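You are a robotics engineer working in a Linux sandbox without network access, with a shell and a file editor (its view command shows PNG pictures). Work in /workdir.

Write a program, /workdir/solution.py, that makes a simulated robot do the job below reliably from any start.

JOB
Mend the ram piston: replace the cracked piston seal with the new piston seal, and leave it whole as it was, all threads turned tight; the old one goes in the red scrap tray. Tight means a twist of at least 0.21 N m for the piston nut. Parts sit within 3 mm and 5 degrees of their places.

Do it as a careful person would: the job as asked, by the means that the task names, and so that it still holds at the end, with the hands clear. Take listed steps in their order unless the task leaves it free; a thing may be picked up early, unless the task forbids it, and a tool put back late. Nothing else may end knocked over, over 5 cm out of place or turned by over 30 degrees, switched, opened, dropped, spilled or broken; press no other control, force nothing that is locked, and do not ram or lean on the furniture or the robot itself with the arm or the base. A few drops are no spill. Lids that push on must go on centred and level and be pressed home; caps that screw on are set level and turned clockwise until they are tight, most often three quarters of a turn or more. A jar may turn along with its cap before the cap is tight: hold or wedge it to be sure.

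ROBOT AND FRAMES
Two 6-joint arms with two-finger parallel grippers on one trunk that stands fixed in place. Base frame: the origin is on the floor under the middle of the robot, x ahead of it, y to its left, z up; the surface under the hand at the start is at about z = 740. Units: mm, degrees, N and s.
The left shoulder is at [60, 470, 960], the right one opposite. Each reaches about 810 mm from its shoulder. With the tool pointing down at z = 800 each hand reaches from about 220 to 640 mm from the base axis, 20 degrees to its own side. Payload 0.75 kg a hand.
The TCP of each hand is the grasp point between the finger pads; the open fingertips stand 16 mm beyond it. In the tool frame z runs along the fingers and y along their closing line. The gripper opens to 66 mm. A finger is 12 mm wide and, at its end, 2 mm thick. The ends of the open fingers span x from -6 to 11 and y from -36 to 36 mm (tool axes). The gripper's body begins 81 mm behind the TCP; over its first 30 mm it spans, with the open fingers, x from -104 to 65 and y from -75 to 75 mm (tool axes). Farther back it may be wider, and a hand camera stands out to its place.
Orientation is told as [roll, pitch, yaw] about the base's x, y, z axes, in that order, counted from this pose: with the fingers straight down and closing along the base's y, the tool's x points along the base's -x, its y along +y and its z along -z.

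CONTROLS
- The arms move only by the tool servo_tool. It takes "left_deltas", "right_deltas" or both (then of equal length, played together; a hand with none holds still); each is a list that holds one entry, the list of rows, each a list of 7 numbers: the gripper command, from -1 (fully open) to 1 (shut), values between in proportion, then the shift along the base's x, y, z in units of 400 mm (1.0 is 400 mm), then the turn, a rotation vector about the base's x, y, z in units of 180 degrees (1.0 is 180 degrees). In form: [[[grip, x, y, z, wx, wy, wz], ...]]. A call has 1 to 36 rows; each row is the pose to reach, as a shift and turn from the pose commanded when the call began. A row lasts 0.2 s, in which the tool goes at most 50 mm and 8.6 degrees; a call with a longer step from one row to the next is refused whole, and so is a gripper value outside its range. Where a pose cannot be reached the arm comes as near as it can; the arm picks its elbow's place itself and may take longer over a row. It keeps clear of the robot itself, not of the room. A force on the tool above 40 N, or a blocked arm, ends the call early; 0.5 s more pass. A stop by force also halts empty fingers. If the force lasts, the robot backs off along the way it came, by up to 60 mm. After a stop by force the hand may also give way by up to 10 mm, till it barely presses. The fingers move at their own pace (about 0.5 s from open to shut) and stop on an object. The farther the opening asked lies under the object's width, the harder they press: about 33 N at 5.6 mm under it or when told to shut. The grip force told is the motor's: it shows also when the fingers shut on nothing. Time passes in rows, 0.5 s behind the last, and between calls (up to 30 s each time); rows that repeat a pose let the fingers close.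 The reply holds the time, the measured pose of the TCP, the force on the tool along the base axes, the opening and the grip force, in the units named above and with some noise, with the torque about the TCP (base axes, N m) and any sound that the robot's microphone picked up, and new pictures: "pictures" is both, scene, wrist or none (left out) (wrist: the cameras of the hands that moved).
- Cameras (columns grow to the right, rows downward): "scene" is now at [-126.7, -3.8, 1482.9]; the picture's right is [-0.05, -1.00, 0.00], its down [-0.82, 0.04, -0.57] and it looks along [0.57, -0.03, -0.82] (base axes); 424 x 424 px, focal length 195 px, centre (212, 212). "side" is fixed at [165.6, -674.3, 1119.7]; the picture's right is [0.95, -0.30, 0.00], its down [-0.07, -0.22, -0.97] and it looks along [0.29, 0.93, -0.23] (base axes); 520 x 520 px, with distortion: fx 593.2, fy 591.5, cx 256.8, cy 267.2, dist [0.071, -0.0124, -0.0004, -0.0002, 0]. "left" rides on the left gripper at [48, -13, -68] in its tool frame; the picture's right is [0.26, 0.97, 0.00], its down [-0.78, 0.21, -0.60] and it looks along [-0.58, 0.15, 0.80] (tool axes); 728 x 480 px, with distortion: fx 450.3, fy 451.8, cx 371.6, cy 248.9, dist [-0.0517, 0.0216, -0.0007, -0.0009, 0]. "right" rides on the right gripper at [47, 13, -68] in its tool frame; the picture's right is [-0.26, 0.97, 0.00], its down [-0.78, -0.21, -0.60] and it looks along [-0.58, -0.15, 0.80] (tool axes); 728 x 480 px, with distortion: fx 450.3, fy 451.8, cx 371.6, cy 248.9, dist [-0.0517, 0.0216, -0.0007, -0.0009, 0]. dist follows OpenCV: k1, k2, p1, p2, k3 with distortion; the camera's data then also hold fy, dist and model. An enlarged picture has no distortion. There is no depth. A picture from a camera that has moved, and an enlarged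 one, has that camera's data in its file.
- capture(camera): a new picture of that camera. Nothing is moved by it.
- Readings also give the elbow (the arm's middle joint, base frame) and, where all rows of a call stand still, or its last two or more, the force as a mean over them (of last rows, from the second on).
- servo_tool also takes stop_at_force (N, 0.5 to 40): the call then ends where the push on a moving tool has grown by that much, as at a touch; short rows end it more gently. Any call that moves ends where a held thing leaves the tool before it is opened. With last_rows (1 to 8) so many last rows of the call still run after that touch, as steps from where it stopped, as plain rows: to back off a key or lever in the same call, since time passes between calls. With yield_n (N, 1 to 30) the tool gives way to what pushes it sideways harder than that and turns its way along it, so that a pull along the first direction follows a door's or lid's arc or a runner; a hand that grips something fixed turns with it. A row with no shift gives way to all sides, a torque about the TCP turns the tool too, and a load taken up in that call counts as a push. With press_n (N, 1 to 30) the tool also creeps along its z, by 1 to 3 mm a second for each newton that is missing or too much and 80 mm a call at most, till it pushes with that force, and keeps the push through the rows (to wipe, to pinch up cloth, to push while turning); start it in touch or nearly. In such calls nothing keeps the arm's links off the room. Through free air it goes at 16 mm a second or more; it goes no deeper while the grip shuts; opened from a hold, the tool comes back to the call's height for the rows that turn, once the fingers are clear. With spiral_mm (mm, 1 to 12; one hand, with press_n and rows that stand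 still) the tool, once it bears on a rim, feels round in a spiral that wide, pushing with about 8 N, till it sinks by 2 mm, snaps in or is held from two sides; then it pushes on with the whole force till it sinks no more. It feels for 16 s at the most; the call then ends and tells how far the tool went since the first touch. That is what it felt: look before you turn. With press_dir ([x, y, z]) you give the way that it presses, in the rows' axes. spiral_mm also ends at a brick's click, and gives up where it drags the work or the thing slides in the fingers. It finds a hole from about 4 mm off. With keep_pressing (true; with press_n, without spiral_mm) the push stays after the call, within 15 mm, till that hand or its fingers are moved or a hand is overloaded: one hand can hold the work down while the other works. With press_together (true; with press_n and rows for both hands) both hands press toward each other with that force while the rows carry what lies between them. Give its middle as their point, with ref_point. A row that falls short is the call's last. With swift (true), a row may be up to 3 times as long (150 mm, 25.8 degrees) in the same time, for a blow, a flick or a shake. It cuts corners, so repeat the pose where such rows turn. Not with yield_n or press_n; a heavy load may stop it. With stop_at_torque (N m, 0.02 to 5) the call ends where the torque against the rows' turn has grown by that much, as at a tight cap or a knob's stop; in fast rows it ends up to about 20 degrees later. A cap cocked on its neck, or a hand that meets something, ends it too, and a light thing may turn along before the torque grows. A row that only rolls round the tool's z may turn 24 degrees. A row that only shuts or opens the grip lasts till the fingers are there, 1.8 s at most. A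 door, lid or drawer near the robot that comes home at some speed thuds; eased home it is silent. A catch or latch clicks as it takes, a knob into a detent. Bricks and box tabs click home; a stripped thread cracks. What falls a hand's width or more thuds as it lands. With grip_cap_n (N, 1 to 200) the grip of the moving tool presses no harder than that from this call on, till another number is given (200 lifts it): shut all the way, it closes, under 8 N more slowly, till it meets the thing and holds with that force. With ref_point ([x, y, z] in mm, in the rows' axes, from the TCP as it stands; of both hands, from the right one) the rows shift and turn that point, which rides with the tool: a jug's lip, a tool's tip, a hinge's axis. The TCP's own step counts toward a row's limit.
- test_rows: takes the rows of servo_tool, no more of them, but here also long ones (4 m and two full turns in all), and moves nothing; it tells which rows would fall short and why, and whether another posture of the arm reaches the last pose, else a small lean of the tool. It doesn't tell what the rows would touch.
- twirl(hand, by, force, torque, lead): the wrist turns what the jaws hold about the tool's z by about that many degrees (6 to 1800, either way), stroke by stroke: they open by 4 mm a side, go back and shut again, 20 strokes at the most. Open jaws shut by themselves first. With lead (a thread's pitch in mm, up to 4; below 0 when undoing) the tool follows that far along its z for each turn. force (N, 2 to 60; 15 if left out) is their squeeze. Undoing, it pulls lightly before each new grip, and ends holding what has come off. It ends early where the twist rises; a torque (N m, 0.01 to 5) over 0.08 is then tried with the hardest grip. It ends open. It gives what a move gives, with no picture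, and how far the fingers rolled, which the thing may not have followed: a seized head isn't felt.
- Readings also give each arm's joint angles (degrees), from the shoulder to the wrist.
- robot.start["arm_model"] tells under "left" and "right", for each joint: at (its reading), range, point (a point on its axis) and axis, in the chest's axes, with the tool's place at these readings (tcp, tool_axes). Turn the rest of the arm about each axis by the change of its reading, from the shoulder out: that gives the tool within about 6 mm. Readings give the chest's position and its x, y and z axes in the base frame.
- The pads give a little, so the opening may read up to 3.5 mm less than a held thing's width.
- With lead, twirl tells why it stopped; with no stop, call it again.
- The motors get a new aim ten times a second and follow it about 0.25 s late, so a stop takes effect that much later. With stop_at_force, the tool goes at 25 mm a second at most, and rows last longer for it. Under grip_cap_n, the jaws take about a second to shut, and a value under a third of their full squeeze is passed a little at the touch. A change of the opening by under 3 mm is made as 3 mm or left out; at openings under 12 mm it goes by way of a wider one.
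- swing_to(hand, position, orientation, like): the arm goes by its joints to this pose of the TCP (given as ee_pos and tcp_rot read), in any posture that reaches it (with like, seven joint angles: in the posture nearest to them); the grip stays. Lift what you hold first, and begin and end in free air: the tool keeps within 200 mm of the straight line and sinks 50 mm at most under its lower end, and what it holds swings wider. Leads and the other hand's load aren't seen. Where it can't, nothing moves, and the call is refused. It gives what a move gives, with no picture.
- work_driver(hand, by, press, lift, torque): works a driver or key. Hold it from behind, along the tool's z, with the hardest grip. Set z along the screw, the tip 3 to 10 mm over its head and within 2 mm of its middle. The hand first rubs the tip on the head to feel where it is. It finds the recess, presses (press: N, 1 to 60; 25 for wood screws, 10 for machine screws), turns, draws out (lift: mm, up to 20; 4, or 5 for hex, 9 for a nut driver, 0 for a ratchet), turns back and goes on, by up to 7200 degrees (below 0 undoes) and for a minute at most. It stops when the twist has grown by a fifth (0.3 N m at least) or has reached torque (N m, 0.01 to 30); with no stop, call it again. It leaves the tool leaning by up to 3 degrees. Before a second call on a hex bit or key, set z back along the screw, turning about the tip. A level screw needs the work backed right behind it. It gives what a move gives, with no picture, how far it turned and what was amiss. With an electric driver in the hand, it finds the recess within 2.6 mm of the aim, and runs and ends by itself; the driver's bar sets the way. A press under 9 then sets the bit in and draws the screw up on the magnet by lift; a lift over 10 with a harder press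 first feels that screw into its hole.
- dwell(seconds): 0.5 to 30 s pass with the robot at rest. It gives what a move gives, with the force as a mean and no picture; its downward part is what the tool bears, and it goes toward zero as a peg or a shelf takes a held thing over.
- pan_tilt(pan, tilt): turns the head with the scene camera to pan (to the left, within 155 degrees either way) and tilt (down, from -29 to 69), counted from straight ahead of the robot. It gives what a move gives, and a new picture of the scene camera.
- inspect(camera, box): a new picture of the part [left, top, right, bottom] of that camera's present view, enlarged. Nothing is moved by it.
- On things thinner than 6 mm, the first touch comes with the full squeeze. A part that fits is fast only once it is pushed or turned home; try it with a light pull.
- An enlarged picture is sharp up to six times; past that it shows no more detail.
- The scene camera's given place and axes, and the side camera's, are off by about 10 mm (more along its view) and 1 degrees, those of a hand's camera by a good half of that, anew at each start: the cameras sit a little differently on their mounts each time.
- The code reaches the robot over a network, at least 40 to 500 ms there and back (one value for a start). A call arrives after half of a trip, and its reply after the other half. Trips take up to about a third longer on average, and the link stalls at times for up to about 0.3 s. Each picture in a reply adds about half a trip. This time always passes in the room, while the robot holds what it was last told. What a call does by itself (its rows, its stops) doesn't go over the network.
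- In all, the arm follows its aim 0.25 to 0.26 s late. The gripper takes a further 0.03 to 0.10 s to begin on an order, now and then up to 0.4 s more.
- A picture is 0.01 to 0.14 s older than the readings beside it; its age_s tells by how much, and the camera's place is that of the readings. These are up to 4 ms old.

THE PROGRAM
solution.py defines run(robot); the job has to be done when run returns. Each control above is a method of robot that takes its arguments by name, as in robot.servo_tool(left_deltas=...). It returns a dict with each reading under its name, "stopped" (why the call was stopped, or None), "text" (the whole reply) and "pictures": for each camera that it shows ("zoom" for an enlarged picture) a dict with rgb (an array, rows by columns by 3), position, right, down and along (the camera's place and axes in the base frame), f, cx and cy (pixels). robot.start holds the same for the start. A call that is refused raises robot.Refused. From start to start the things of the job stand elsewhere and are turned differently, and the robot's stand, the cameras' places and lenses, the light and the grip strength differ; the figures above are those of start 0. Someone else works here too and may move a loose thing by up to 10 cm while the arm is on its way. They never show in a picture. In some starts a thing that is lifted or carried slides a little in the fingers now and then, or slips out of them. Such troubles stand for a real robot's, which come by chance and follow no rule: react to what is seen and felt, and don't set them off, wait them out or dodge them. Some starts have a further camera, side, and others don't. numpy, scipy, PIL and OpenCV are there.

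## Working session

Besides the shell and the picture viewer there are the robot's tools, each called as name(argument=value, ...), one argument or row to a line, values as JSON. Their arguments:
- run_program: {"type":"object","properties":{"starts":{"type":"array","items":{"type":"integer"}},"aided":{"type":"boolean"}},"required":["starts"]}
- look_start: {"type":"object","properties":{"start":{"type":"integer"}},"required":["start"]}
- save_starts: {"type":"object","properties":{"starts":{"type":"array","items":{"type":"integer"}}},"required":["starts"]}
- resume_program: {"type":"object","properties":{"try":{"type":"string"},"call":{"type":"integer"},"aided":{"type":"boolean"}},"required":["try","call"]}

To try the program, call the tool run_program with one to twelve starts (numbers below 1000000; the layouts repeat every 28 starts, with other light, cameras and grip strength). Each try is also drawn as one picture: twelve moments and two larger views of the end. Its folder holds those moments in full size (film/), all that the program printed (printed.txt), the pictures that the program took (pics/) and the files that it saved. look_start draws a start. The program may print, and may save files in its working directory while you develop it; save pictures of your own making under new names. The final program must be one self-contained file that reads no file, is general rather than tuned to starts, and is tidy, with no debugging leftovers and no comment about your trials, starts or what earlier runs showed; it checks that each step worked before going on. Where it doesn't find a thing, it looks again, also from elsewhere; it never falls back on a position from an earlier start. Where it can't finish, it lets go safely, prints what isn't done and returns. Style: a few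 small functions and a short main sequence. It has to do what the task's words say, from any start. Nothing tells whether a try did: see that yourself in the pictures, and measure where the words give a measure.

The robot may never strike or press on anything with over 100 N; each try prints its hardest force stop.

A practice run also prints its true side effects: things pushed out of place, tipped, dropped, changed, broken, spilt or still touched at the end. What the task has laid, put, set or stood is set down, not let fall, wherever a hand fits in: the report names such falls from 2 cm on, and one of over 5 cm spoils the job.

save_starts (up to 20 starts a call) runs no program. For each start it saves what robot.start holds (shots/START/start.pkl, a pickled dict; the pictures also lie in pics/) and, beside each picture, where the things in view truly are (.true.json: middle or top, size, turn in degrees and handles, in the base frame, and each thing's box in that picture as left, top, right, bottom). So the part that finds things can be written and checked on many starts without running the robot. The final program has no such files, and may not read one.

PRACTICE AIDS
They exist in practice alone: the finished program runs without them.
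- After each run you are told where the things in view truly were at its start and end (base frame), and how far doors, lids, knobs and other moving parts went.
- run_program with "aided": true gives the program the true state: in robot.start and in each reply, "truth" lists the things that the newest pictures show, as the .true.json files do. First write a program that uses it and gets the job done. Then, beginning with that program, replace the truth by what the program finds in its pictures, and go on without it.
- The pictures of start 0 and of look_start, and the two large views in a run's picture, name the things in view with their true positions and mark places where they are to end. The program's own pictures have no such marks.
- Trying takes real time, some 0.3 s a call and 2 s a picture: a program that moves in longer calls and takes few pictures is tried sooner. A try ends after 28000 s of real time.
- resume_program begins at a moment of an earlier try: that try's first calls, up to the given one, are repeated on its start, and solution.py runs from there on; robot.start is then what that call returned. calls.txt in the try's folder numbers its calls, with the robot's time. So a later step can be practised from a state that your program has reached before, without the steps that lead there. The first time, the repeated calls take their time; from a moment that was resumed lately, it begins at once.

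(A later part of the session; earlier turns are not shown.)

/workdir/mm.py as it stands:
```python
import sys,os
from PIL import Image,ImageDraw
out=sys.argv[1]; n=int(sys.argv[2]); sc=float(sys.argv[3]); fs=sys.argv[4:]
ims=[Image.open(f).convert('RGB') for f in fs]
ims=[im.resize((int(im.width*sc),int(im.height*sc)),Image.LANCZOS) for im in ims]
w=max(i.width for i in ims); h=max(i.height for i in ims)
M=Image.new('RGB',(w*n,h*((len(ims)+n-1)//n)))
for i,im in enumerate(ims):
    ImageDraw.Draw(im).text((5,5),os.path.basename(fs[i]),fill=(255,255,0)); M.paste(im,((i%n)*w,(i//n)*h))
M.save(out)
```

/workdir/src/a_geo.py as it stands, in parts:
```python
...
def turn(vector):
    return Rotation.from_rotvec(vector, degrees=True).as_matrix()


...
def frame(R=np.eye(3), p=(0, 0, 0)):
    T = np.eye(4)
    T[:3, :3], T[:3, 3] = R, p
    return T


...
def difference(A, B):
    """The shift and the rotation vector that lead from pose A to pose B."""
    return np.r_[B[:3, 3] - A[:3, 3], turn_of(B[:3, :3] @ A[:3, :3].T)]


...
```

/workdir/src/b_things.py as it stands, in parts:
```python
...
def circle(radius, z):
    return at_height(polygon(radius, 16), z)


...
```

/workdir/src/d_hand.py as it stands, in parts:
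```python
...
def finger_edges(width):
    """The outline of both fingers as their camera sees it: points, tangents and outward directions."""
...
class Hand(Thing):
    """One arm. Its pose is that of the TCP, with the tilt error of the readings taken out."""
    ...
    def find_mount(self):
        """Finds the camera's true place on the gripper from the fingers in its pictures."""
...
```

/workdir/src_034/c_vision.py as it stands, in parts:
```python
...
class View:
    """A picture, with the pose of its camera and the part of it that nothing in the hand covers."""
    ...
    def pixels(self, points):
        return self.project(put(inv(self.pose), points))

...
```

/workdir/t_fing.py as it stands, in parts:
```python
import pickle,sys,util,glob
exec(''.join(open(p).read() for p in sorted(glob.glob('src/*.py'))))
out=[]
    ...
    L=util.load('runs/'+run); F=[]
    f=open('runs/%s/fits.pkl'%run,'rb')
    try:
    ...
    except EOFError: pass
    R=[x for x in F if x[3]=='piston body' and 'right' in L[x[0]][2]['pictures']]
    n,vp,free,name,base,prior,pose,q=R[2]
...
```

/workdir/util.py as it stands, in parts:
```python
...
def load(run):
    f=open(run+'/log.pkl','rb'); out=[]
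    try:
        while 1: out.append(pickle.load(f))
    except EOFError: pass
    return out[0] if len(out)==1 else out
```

View /workdir/t.png

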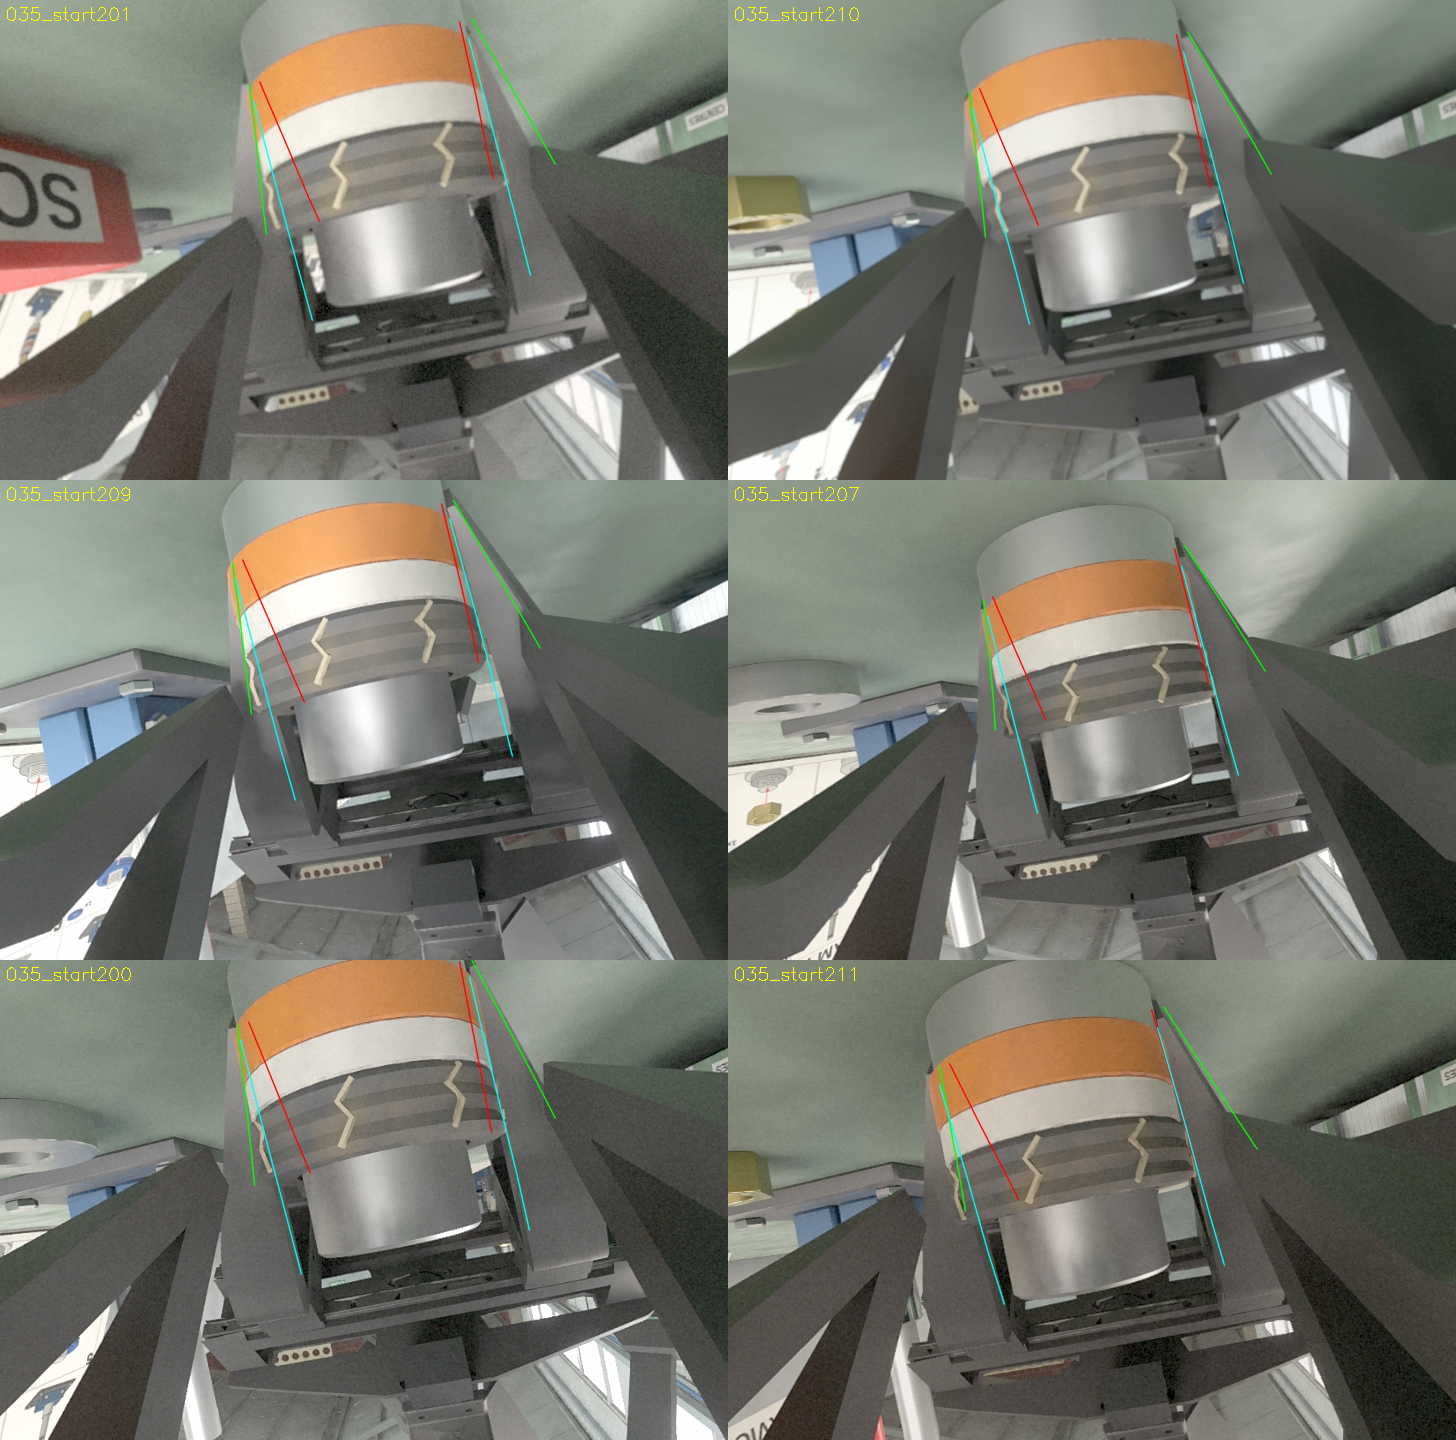

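```bash
cd /workdir; grep -H "find_mount" runs/03[125]*/printed.txt | awk '{print $1,$3,$4,$5,$6}' | awk '{k=$1; a[k]=a[k]" "$2":"$5} END{for(k in a) print k,a[k]}' | sort | column -t | head -50
cat > t_mount.py <<'E'
import pickle,sys,util,glob
exec(''.join(open(p).read() for p in sorted(glob.glob('src/*.py'))))
np.set_printoptions(precision=1,suppress=True,linewidth=200)
out=[]
for run in sys.argv[1:]:
    L=util.load('runs/'+run); F=[]
    f=open('runs/%s/fits.pkl'%run,'rb')
    try:
        while 1: F.append(pickle.load(f))
    except EOFError: pass
    R=[x for x in F if x[3]=='piston body' and 'right' in L[x[0]][2]['pictures']]
    n,vp,free,name,base,prior,pose,q=R[2]
    things=pickle.load(open(sorted(glob.glob('runs/%s/k*.pkl'%run))[0],'rb'))[0]
    m=things['right']['mount']; print(run,m[:3,3],things['left']['mount'][:3,3], 'f',L[n][2]['pictures']['right']['f'])
    v=View(L[n][2]['pictures']['right'],m)
    im=(255*(v.rgb/255.)**0.55).astype(np.uint8).copy()
    for p in v.pixels(finger_edges(L[n][2]['right_width'])[:,:3]): cv2.circle(im,tuple(p.round().astype(int)),1,(255,0,255),-1)
    cv2.putText(im,run,(5,20),0,0.6,(255,255,0),1)
    out.append(im)
rows=[np.hstack(out[i:i+2]) for i in range(0,len(out),2)]
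cv2.imwrite('t.png',np.vstack(rows)[...,::-1])
E
python3 t_mount.py 035_start201 035_start210 035_start209 035_start207 035_start200 035_start211
```

```text
035_start201 [ 46.5  12.9 -67. ] [ 53.6 -14.4 -76.9] f 450.3
035_start210 [ 46.8  12.8 -67.6] [ 43.9 -17.  -63.4] f 450.3
035_start209 [ 47.7  12.1 -67.3] [ 46.3 -12.4 -61.4] f 450.3
035_start207 [ 57.4  13.8 -72.4] [ 44.6  -7.1 -54.1] f 450.3
035_start200 [ 43.8  10.4 -63.4] [ 41.4 -11.9 -59.9] f 450.3
035_start211 [ 49.3  20.6 -62.2] [ 41.7 -11.6 -64.6] f 450.3bash: column: command not found
```

View /workdir/t.png

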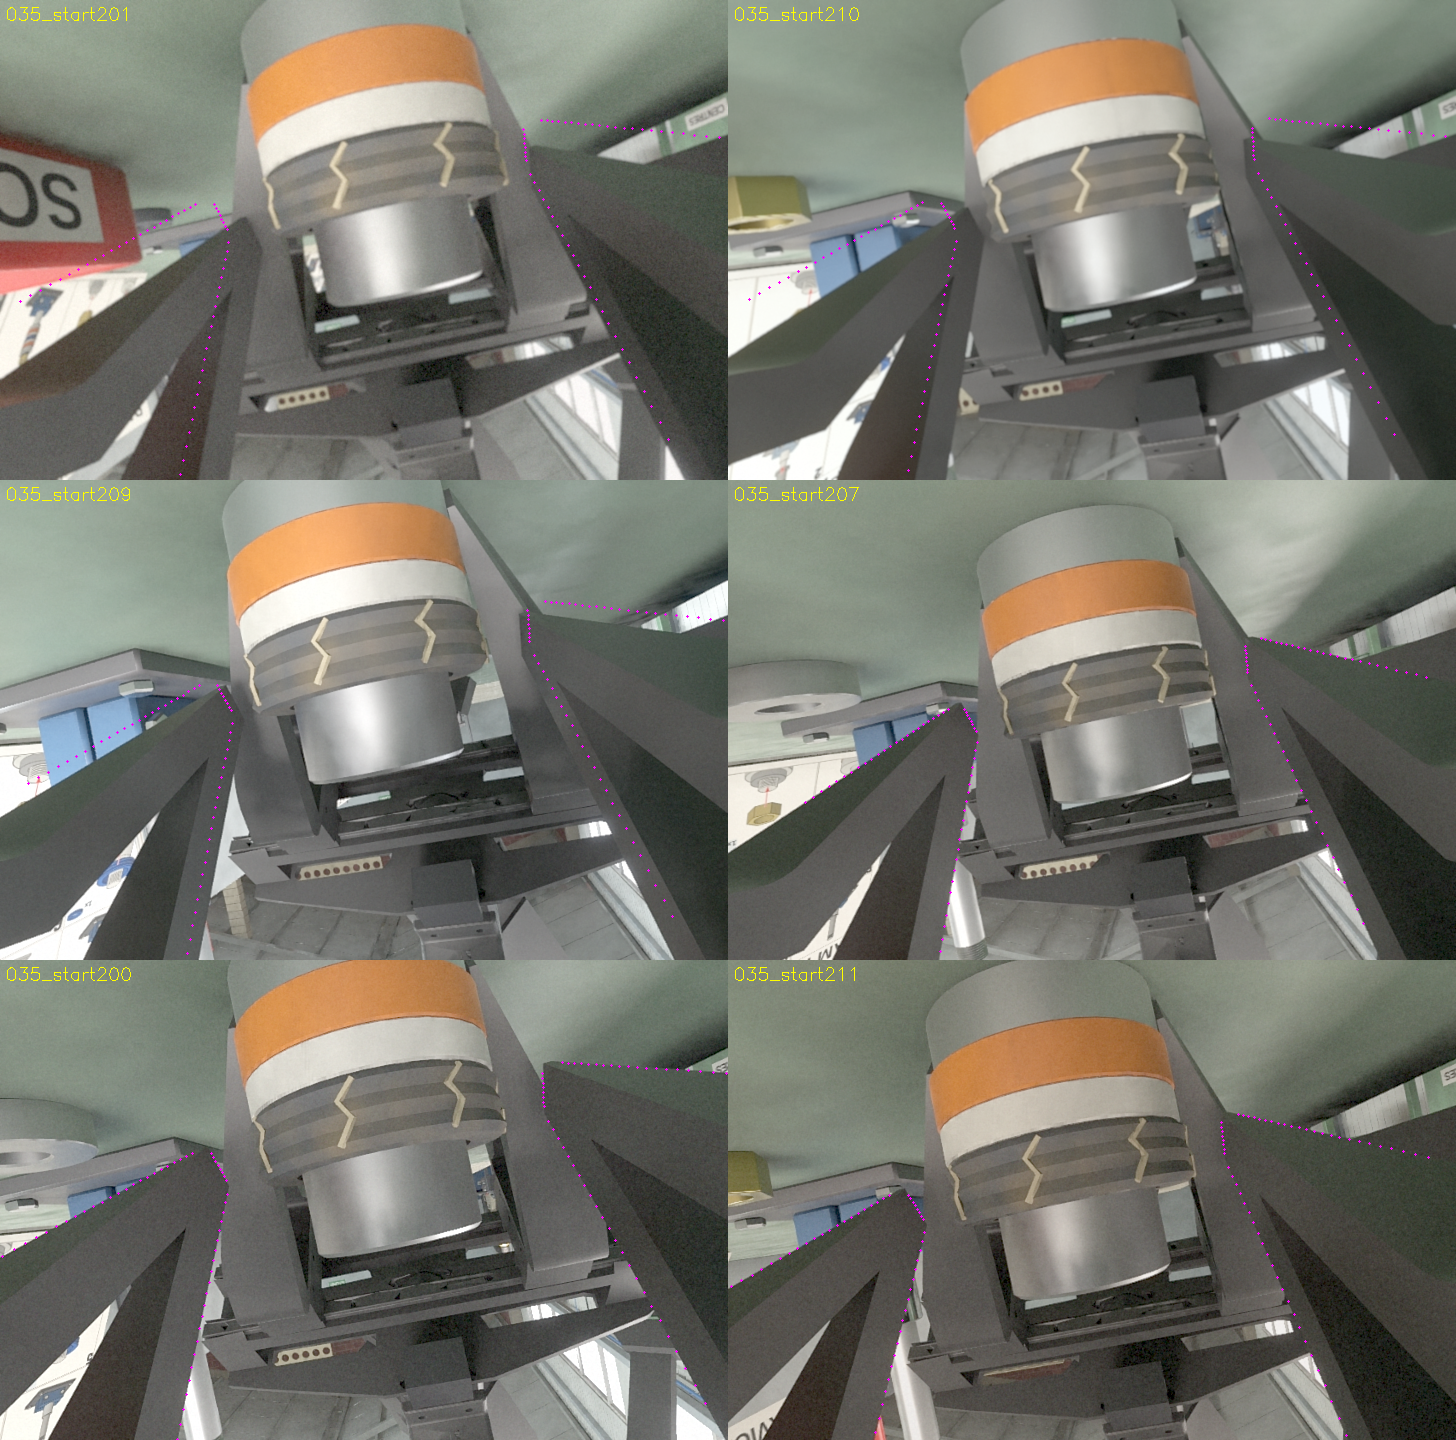

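```bash
cd /workdir; grep -H "find_mount" runs/03[1245]*/printed.txt | awk '{k=$1; a[k]=a[k]" "$3":"$6} END{for(k in a) print k,a[k]}' | sort | grep ':0.0'; grep -H "find_mount" runs/035_start201/printed.txt; python3 mm.py t.png 3 0.65 runs/035_start{201,210,209,207,200,211}/pics/007_right.png runs/035_start{201,210,209}/pics/005_right.png; ls runs/035_start201/pics | head -24
```

```text
runs/035_start201/printed.txt:  r:0.0 l:1.0
runs/035_start209/printed.txt:  r:0.0 l:1.0
runs/035_start210/printed.txt:  r:0.0 l:1.0
runs/035_start201/printed.txt:    #5 r find_mount(4) -> 0.0 [ 399.5 -270.9 1017.9] [-0.3  0.5  0.2] F [-1.7, -0.5, 0.6] Tz -0.04 w 65.9
runs/035_start201/printed.txt:    #12 l find_mount(4) -> 1.0 [390.7 284.3 998. ] [ 0.3  0.4 -0.1] F [-0.8, 0.1, -1.0] Tz 0.03 w 65.9
000_left.json
000_left.png
000_right.json
000_right.png
000_scene.json
000_scene.png
000_side.json
000_side.png
003_right.json
003_right.png
006_right.json
006_right.png
007_scene.json
007_scene.png
008_zoom.json
008_zoom.png
011_left.json
011_left.png
014_left.json
014_left.png
015_left.json
015_left.png
017_left.json
017_left.pngTraceback (most recent call last):
  File "/workdir/mm.py", line 4, in <module>
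    ims=[Image.open(f).convert('RGB') for f in fs]
         ~~~~~~~~~~^^^
    fp = builtins.open(filename, "rb")
FileNotFoundError: [Errno 2] No such file or directory: 'runs/035_start201/pics/007_right.png'
```

View /workdir/t.png

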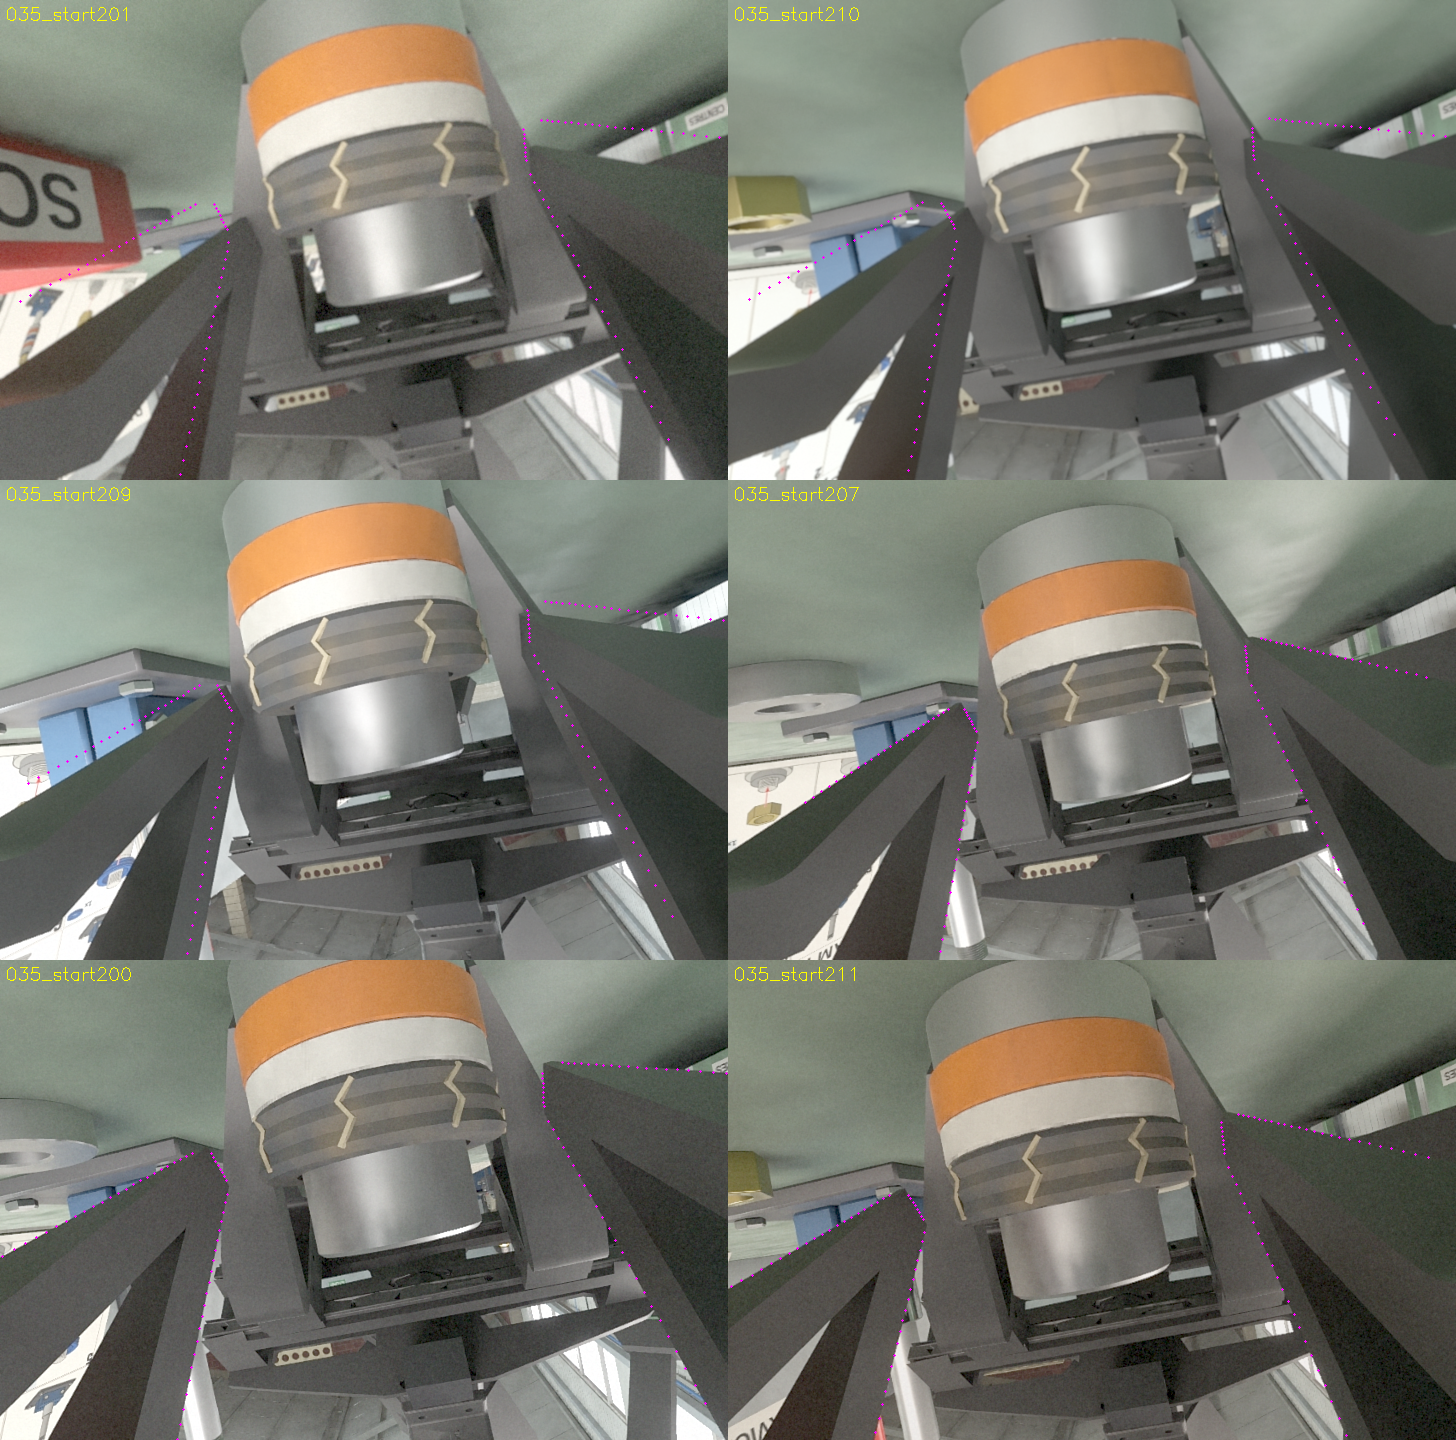

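```bash
cd /workdir; fs=""; for s in 201 210 209 207 200 211 202 203 204; do fs="$fs $(ls runs/035_start$s/pics/*_right.png | sed -n 3p)"; done; python3 mm.py t.png 3 0.62 $fs
```

```text
(no output)
```

View /workdir/t.png

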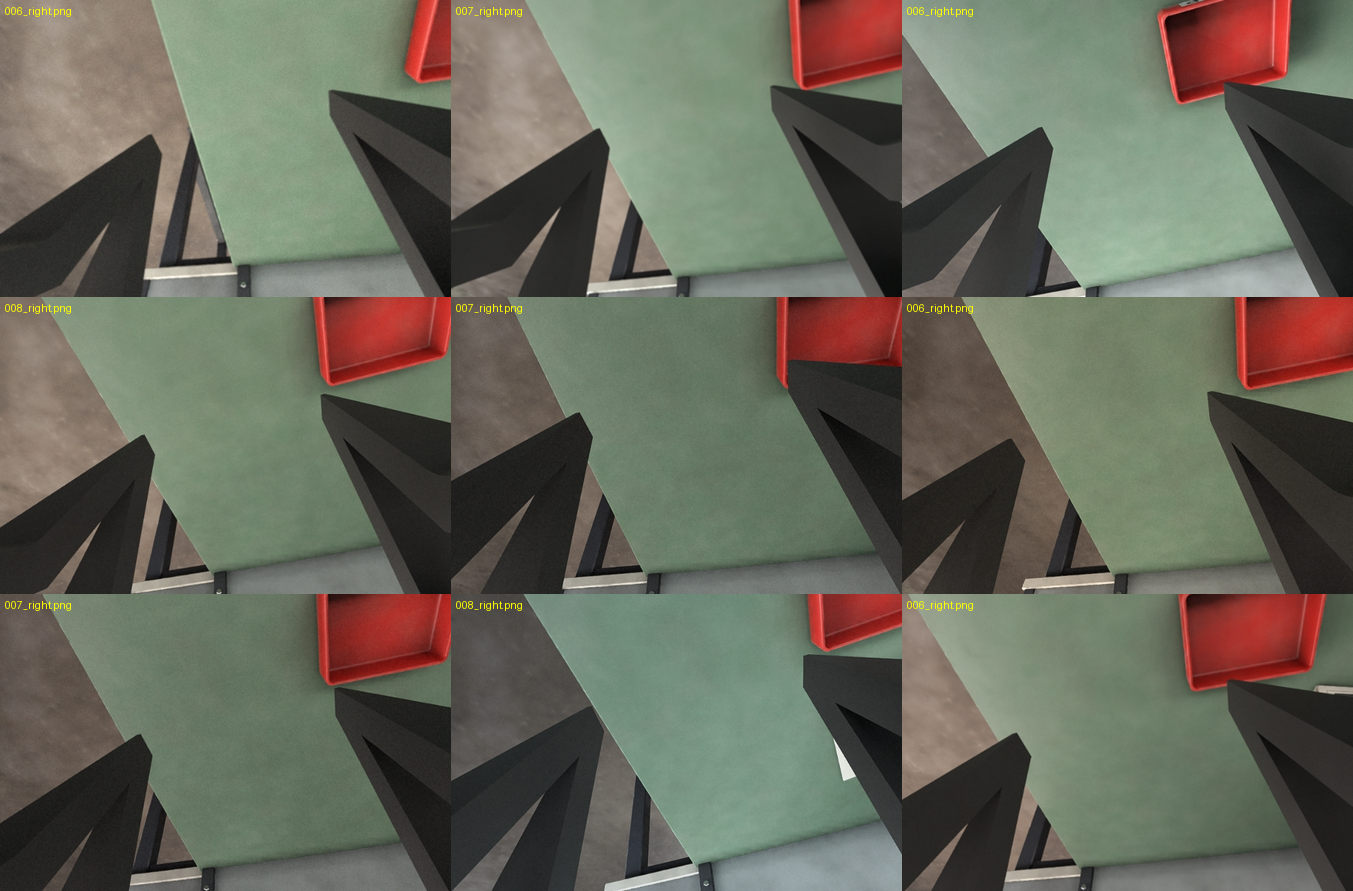

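```bash
cd /workdir; cat > t_fm.py <<'E'
import pickle,sys,util,glob,os
exec(''.join(open(p).read() for p in sorted(glob.glob('src/*.py'))))
np.set_printoptions(precision=1,suppress=True,linewidth=200)
def first(run,n=40):
    f=open(run+'/log.pkl','rb'); out=[]
    try:
        for _ in range(n): out.append(pickle.load(f))
    except EOFError: pass
    return out
class Fake:
    Refused=Exception
    def __init__(s,st): s.start=st
def cases():
    if os.path.exists('fm.pkl'): return pickle.load(open('fm.pkl','rb'))
    out=[]; seen=set()
    for run in sorted(glob.glob('runs/0[23]*_start*'),reverse=True):
        s=run.split('start')[1]
        if s in seen or not os.path.exists(run+'/log.pkl'): continue
        L=first(run)
        if not isinstance(L[0],dict) or 'arm_model' not in L[0]: continue
        ok=False
        for side in ('left','right'):
            P=[x[2] for x in L[1:] if side in x[2].get('pictures',{})]
            i=next((i for i,o in enumerate(P[:-1]) if 42<o[side+'_width']<50),None)
            if i is not None: out.append((run,side,L[0],P[i:i+2])); ok=True
        if ok: seen.add(s)
    pickle.dump(out,open('fm.pkl','wb')); return out
_fit=fit
def fit(sights,prior,spread,start=None):
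    q,p=_fit(sights,prior,spread,start); R.update(q=q,coarse=(start[:3,3]-prior[:3,3]),fine=difference(prior,p)); return q,p
R={}
def trial(c):
    run,side,st,P=c
    h=Hand(Fake(st),dict(st),side); it=iter(P)
    h.jaws=lambda w:None
    def wait(**k):
        o=next(it); h.readings.update(o); return o
    h.wait=wait
    h.find_mount()
    return run[5:],side,round(R['q'],2),R['coarse'],R['fine'],[o[side+'_width'] for o in P]
if __name__=='__main__':
    from multiprocessing import Pool
    C=cases()
    with Pool(4) as p: res=p.map(trial,C)
    print(len(res),'median q',np.median([r[2] for r in res]))
    for r in sorted(res,key=lambda r:r[2])[:12]: print(*r)
    print('fine sd',np.std([r[4] for r in res if r[2]>0.5],0),'max',np.abs([r[4] for r in res if r[2]>0.5]).max(0))
E
time python3 t_fm.py
```

```text
multiprocessing.pool.RemoteTraceback: 
"""
Traceback (most recent call last):
  File "/workdir/t_fm.py", line 34, in trial
    h=Hand(Fake(st),dict(st),side); it=iter(P)
  File "<string>", line 467, in __init__
KeyError: 'right'
"""

The above exception was the direct cause of the following exception:

Traceback (most recent call last):
  File "/workdir/t_fm.py", line 44, in <module>
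    with Pool(4) as p: res=p.map(trial,C)
                           ~~~~~^^^^^^^^^
KeyError: 'right'

real	0m19.431s
user	0m30.161s
sys	0m5.388s
```

```bash
cd /workdir; sed -i "s/    C=cases()/    C=[c for c in cases() if c[1] in c[2]['pictures']]/" t_fm.py; time python3 t_fm.py
```

```text
98 median q 0.99
035_start209 right 0.43 [2. 2. 0.] [ 2.1  2.2 -0.2 -0.1 -0.2  0.9] [46.0, 66.0]
035_start210 right 0.45 [5. 3. 4.] [ 4.5  2.8  5.4 -0.2 -0.3  0.5] [46.1, 66.1]
035_start201 right 0.47 [7. 5. 2.] [ 6.6  5.2  1.6 -0.3 -0.1  0.6] [45.9, 65.9]
030_start20 right 0.49 [ 1.  0. -8.] [ 0.6  0.2 -8.6 -0.2 -0.8  0.5] [46.0, 66.0]
030_start14 right 0.53 [-2.  3.  4.] [-2.   3.   4.4  0.  -0.2  0.5] [46.1, 65.9]
030_start4 left 0.94 [4. 4. 8.] [ 3.6  3.9  8.2 -0.4 -0.3  0.1] [45.8, 66.1]
035_start204 right 0.95 [-2.  5. -8.] [-2.6  4.5 -7.9 -0.3 -0.4 -0.5] [45.8, 66.1]
034_start33 left 0.95 [ 4. -1.  8.] [ 3.8 -0.7  8.6  0.1  0.  -0.2] [46.0, 65.9]
030_start4 right 0.95 [4. 0. 4.] [ 4.1 -0.5  3.9  0.1 -0.2 -0.1] [45.8, 66.1]
035_start208 left 0.96 [2. 2. 8.] [ 1.6  1.6  7.8  0.1  0.1 -0.4] [45.9, 65.9]
035_start201 left 0.96 [-1.  0. 12.] [-0.5  0.  11.5 -0.2 -0.1  0.1] [45.9, 65.9]
035_start204 left 0.97 [ 0.  0. -6.] [ 0.2 -0.1 -7.2  0.3 -0.2  0.7] [45.8, 66.1]
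fine sd [2.9 3.6 7.4 0.3 0.3 0.3] max [ 7.1  9.1 19.2  0.8  0.9  0.8]
real	0m17.647s
user	0m30.371s
sys	0m3.725s
```

```bash
cd /workdir; cat > t_fm2.py <<'E'
from t_fm import *
import t_fm
C=[c for c in cases() if c[1]=='right' and c[0][5:] in ('035_start209','035_start210','035_start201')]
out=[]
for c in C:
    run,side,st,P=c
    r=trial(c); h=Hand(Fake(st),dict(st),side)
    tool=inv(h.mount); tool=frame(turn(r[4][3:])@tool[:3,:3],tool[:3,3]+r[4][:3])
    row=[]
    for o in P:
        v=View(o['pictures'][side],inv(tool)); im=v.rgb.copy()
        for p in v.pixels(finger_edges(o[side+'_width'])[:,:3]): cv2.circle(im,tuple(p.round().astype(int)),1,(255,0,255),-1)
        row.append(im); print(run,o['time_s'],o[side+'_width'],o['pictures'][side].get('age_s'))
    out.append(np.hstack(row))
cv2.imwrite('t.png',np.vstack(out)[...,::-1])
E
python3 t_fm2.py; head -12 runs/035_start201/calls.txt | cut -c1-200
```

```text
runs/035_start210 6.6 46.1 0.023
runs/035_start210 8.8 66.1 0.041
runs/035_start209 5.0 46.0 0.035
runs/035_start209 7.3 66.0 0.024
runs/035_start201 4.8 45.9 0.036
runs/035_start201 7.0 65.9 0.053
1 2.6 s servo_tool
2 4.0 s servo_tool
3 4.8 s servo_tool
4 6.2 s servo_tool
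5 7.0 s servo_tool
6 8.7 s pan_tilt
7 8.9 s inspect
8 11.5 s servo_tool
9 12.9 s servo_tool
10 13.7 s servo_tool
11 15.2 s servo_tool
12 15.9 s servo_tool
```

View /workdir/t.png

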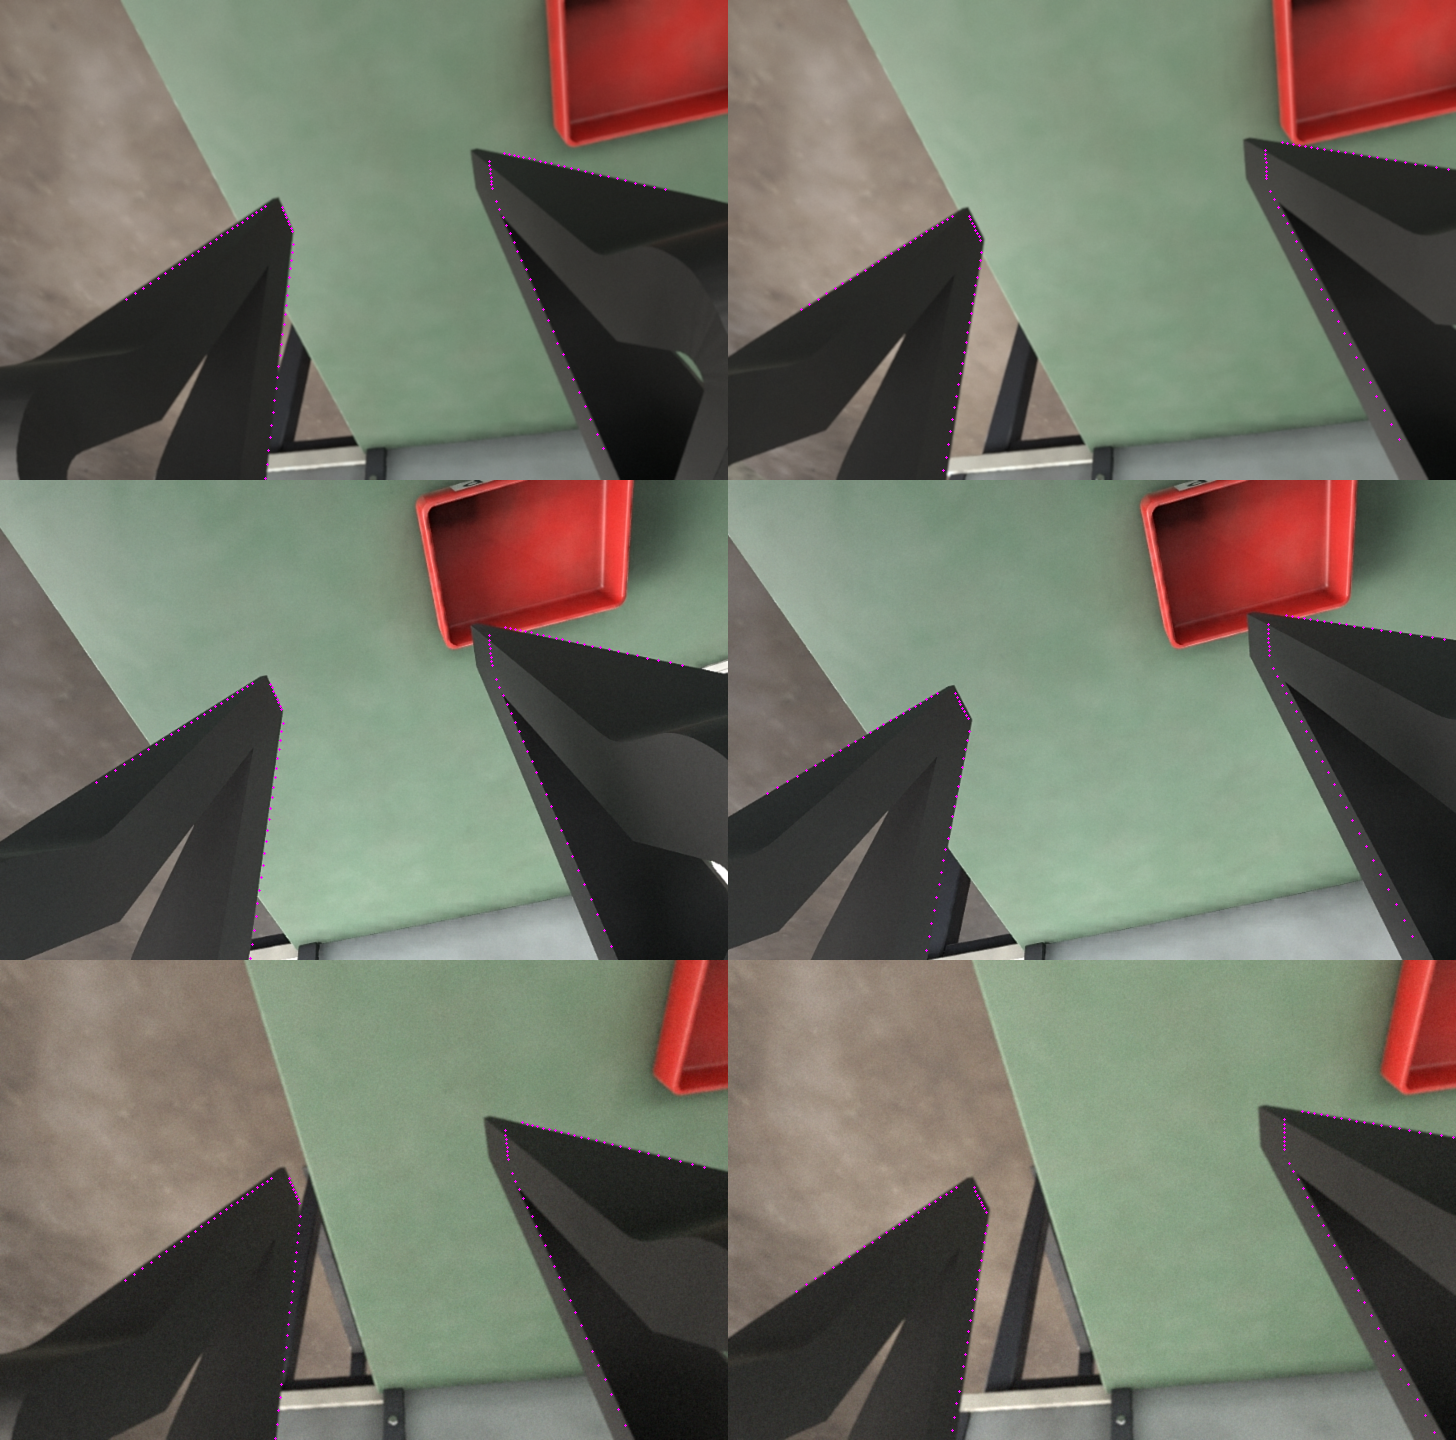

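```bash
cd /workdir; python3 - <<'E'
import pickle,glob,numpy as np,util
np.set_printoptions(precision=1,suppress=True,linewidth=200)
for run in ('201','210'):
    for p in sorted(glob.glob('runs/035_start%s/k*.pkl'%run))[6:]:
        t,_,_,_,rd=pickle.load(open(p,'rb'))
        print(p[-18:],'cmd',t['left']['command'],'sag',t['left']['sag'],'q',rd['left_joint angles'])
L=util.load('runs/035_start201')
for i in list(range(425,442))+list(range(462,476))+list(range(492,498)):
    n,k,o=L[i]
    if 'left_deltas' in k: print(i,len(k['left_deltas'][0]),o['left_ee_pos'],o['left_tcp_rot'],o['left_joint angles'],o['left_ft_force'],[l[:150] for l in o['text'].split('\n') if 'short' in l])
E
```

```text
start201/k0205.pkl cmd [  5.2  19.4 130.6   6.4  28.9  -0.3] sag [-0.2 -0.8  0.2  0.5 -0.7 -0.2] q [5.4, 20.2, 0.0, 130.4, 5.5, 29.7, 0.3]
start201/k0240.pkl cmd [59.1 41.8 73.3  3.1 61.7 58.5] sag [ 0.  -1.7 -0.1 -0.3 -0.9  0.6] q [59.1, 43.4, 0.0, 73.4, 3.4, 62.6, 58.0]
start201/k0301.pkl cmd [58.8 38.8 75.2  8.9 64.9 55.3] sag [-1.3 -3.2 10.2  5.6 -8.2 -4. ] q [60.1, 42.0, 0.0, 65.0, 3.3, 73.1, 59.3]
start201/k0368.pkl cmd [56.6 43.7 75.4 15.7 61.2 50.1] sag [ -3.   -5.1  24.1  12.6 -18.8  -9.2] q [59.6, 48.8, 0.0, 51.3, 3.1, 79.9, 59.3]
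start201/k0451.pkl cmd [53.  57.7 60.9 26.5 64.1 39. ] sag [ -6.1   1.6  23.   24.1 -22.2 -20.7] q [59.1, 56.1, 0.0, 37.9, 2.4, 86.3, 59.7]
start201/k0492.pkl cmd [53.  53.5 80.8 33.2 49.4 25.1] sag [ -6.2  11.1   5.4  31.  -13.3 -34.8] q [59.4, 42.1, 0.0, 76.0, 1.5, 63.2, 61.1]
start201/k0513.pkl cmd [ 49.5  34.8 107.6  35.2  57.4  27. ] sag [-11.6   1.4  28.3  33.5  -8.7 -35.2] q [61.1, 33.4, 0.0, 79.3, 1.7, 66.0, 62.2]
start210/k0228.pkl cmd [ 13.8  23.7 123.1  -4.9  33.9  18.1] sag [-0.3  0.2 -0.9  0.1 -0.7 -0.2] q [13.8, 23.5, 0.0, 123.6, -4.9, 35.0, 17.8]
start210/k0229.pkl cmd [ 13.8  23.7 123.1  -4.9  33.9  18.1] sag [-0.3  0.2 -0.9  0.1 -0.7 -0.2] q [13.8, 23.5, 0.0, 123.6, -4.9, 35.0, 17.8]
start210/k0264.pkl cmd [61.8 43.9 71.2 -3.5 63.5 64.3] sag [-0.1 -0.6 -0.9 -0.2 -0.8  0.5] q [61.9, 44.5, 0.0, 72.0, -3.4, 64.2, 63.9]
start210/k0346.pkl cmd [59.8 49.7 59.8 -1.7 74.4 60.3] sag [-4.3  6.  -1.6  1.8 -1.4 -4.7] q [64.1, 43.6, 0.0, 61.4, -3.5, 75.8, 65.0]
start210/k0468.pkl cmd [61.3 58.2 50.3  3.7 76.4 59.5] sag [ -5.3   1.8  13.7   6.9 -11.8  -7.3] q [66.6, 56.4, 0.0, 36.7, -3.0, 87.6, 66.8]
start210/k0497.pkl cmd [54.  49.8 83.8  3.9 51.2 50.1] sag [ -6.4  12.4  -2.2   7.   -6.  -12. ] q [60.5, 37.4, 0.0, 86.1, -3.9, 56.9, 62.5]
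start210/k0532.pkl cmd [54.5 40.6 90.5  6.  57.6 48.5] sag [ -8.6  10.8   4.3   9.6  -7.6 -16.5] q [63.1, 29.8, 0.0, 86.3, -3.6, 65.1, 65.0]
start210/k0644.pkl cmd [15.8 15.8 99.2 -2.5 76.6 13.9] sag [ -7.8  12.9   4.9   0.5  -7.3 -10.4] q [23.8, 2.8, 0.0, 94.1, -3.1, 83.8, 24.2]
start210/k0658.pkl cmd [52.1 47.8 83.9  5.7 55.9 45.7] sag [ -8.3  14.5  -2.    9.3  -4.3 -16.3] q [60.3, 36.2, 0.0, 83.5, -3.7, 61.0, 61.8]
425 4 [398.3, 336.1, 1018.3] [-2.2, 2.1, -1.3] [20.1, 2.2, 0.0, 95.4, 2.8, 83.8, 18.4] [-2.6, 2.3, -1.9] []
426 4 [402.0, 330.6, 1021.3] [-2.0, 0.5, -0.2] [21.0, 2.2, 0.0, 94.8, 2.1, 82.8, 20.6] [0.5, -0.4, -0.3] []
430 14 [409.6, 44.8, 839.8] [10.2, 4.3, -0.6] [51.7, 59.3, 0.0, 35.7, -3.1, 95.6, 50.6] [-9.0, 10.9, 0.3] []
431 8 [351.0, 7.2, 849.6] [4.0, -0.4, 6.8] [58.6, 49.0, 0.0, 53.1, -2.0, 81.4, 65.7] [4.5, -7.4, -1.7] []
432 5 [348.8, -17.5, 858.0] [-1.9, -0.3, 4.0] [59.1, 49.0, 0.0, 51.4, 0.6, 77.8, 63.0] [-0.2, 1.1, -1.3] []
433 4 [341.6, -22.7, 856.7] [-3.3, 1.7, 1.1] [59.2, 49.0, 0.0, 51.8, 3.2, 77.2, 59.6] [-1.0, 1.0, -1.6] []
434 4 [335.5, -20.4, 860.0] [-2.4, 2.9, -0.6] [59.3, 49.0, 0.0, 51.2, 3.9, 79.3, 58.1] [-4.0, 7.2, -1.1] []
435 4 [336.8, -20.4, 858.9] [-2.2, 2.3, -0.8] [59.5, 49.1, 0.0, 51.2, 3.2, 79.2, 58.1] [1.9, -2.7, 1.0] []
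436 1 [337.1, -21.0, 858.3] [-2.4, 2.2, -0.8] [59.5, 49.1, 0.0, 51.3, 3.2, 78.8, 58.1] [-0.4, 0.7, -0.2] []
437 4 [351.0, -19.9, 833.6] [-1.6, 2.8, -0.2] [58.2, 53.2, 0.0, 48.1, 3.3, 78.8, 57.3] [-3.4, 4.5, -1.0] []
438 4 [353.3, -21.2, 833.6] [-1.9, 2.6, -0.3] [58.0, 53.6, 0.0, 47.4, 3.3, 78.9, 57.1] [-5.2, 7.7, -0.5] []
439 1 [353.4, -21.3, 833.8] [-1.9, 2.6, -0.3] [58.0, 53.6, 0.0, 47.3, 3.3, 78.9, 57.1] [-5.5, 7.6, -0.7] []
440 4 [360.0, -48.8, 851.5] [-2.9, 4.1, -2.1] [58.3, 68.2, 0.0, 15.2, 5.1, 96.5, 56.8] [-2.6, 4.9, 0.7] ['left hand out of reach, approached as far as the arm can: row 4 (row 4: joint 2 at its end (1 is at the shoulder); short by 7.0 mm and 0.0 degrees)']
462 4 [372.8, -31.9, 794.3] [-0.9, 2.5, 0.9] [57.2, 64.4, 0.0, 33.7, 2.6, 82.6, 57.7] [7.4, -12.1, -2.1] []
463 4 [373.9, -33.4, 803.3] [-1.7, 2.0, 0.3] [57.2, 63.2, 0.0, 34.2, 2.7, 82.2, 57.1] [-3.9, 5.2, -0.9] []
464 4 [372.6, -32.9, 800.2] [-1.6, 2.3, 0.1] [57.2, 63.3, 0.0, 34.8, 2.9, 81.9, 56.9] [-4.3, 6.0, -1.2] []
465 4 [372.8, -34.3, 800.8] [-2.0, 2.2, 0.0] [57.2, 63.3, 0.0, 34.7, 3.0, 81.6, 56.7] [-2.7, 2.4, -1.4] []
466 3 [372.9, -34.1, 803.0] [-1.8, 2.2, -0.1] [57.2, 63.3, 0.0, 34.3, 2.9, 82.2, 56.7] [-7.6, 11.3, -0.7] []
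467 6 [374.7, -38.7, 808.8] [-2.0, 2.5, -0.6] [57.2, 65.6, 0.0, 28.4, 3.2, 85.7, 56.3] [7.2, -11.4, -4.9] []
468 5 [379.1, -46.8, 829.5] [-3.3, 1.8, -1.0] [57.2, 69.2, 0.0, 17.4, 3.4, 91.6, 56.3] [2.3, -4.8, -3.7] []
470 10 [357.6, -17.1, 804.9] [2.7, 4.9, 0.7] [57.6, 61.3, 0.0, 38.0, 2.8, 85.6, 57.8] [-7.3, 12.0, -4.0] []
471 3 [357.8, -17.1, 804.1] [2.7, 4.9, 0.7] [57.6, 61.4, 0.0, 37.9, 2.8, 85.6, 57.8] [-7.9, 11.0, -2.6] []
473 5 [360.5, -24.3, 822.7] [2.3, 5.6, -0.9] [57.5, 64.2, 0.0, 28.8, 3.5, 92.0, 56.4] [5.0, -9.0, -4.4] []
474 3 [364.2, -34.2, 820.0] [0.5, 5.7, -3.1] [57.4, 69.8, 0.0, 18.0, 4.4, 95.9, 54.5] [-6.8, 7.5, -2.8] []
492 3 [313.5, 32.8, 802.0] [0.5, 1.8, 2.5] [59.4, 42.1, 0.0, 76.0, 1.5, 63.2, 61.1] [3.6, -6.5, -2.9] []
493 5 [313.0, 25.5, 832.9] [-0.4, 2.7, 1.4] [59.4, 40.2, 0.0, 73.1, 2.8, 67.8, 59.6] [0.3, -0.6, -1.3] []
494 20 [356.4, 215.0, 835.9] [12.5, -42.0, -57.8] [41.3, 10.1, 0.0, 141.6, -175.2, 15.3, 163.1] [3.1, -3.9, -3.6] ['left hand out of reach, approached as far as the arm can: row 15 (row 15: joint 4 at its end (1 is at the shoulder); short by 5.0 mm and 4.0 degrees)']
495 11 [356.8, 214.6, 836.5] [12.9, -42.3, -58.4] [41.3, 10.1, 0.0, 141.6, -175.6, 15.6, 163.2] [1.5, -2.1, -0.7] ['left hand out of reach, approached as far as the arm can: row 1 (row 1: joint 4 at its end (1 is at the shoulder); short by 7.0 mm and 2.0 degrees)']
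496 3 [357.0, 214.6, 836.6] [12.9, -42.3, -58.4] [41.3, 10.1, 0.0, 141.6, -175.6, 15.6, 163.2] [0.0, -1.0, 0.3] []
497 7 [303.7, 236.5, 880.4] [10.8, -44.2, -57.8] [44.7, -7.2, 0.0, 151.6, -170.5, 9.8, 161.2] [2.3, -3.3, -1.4] []
```

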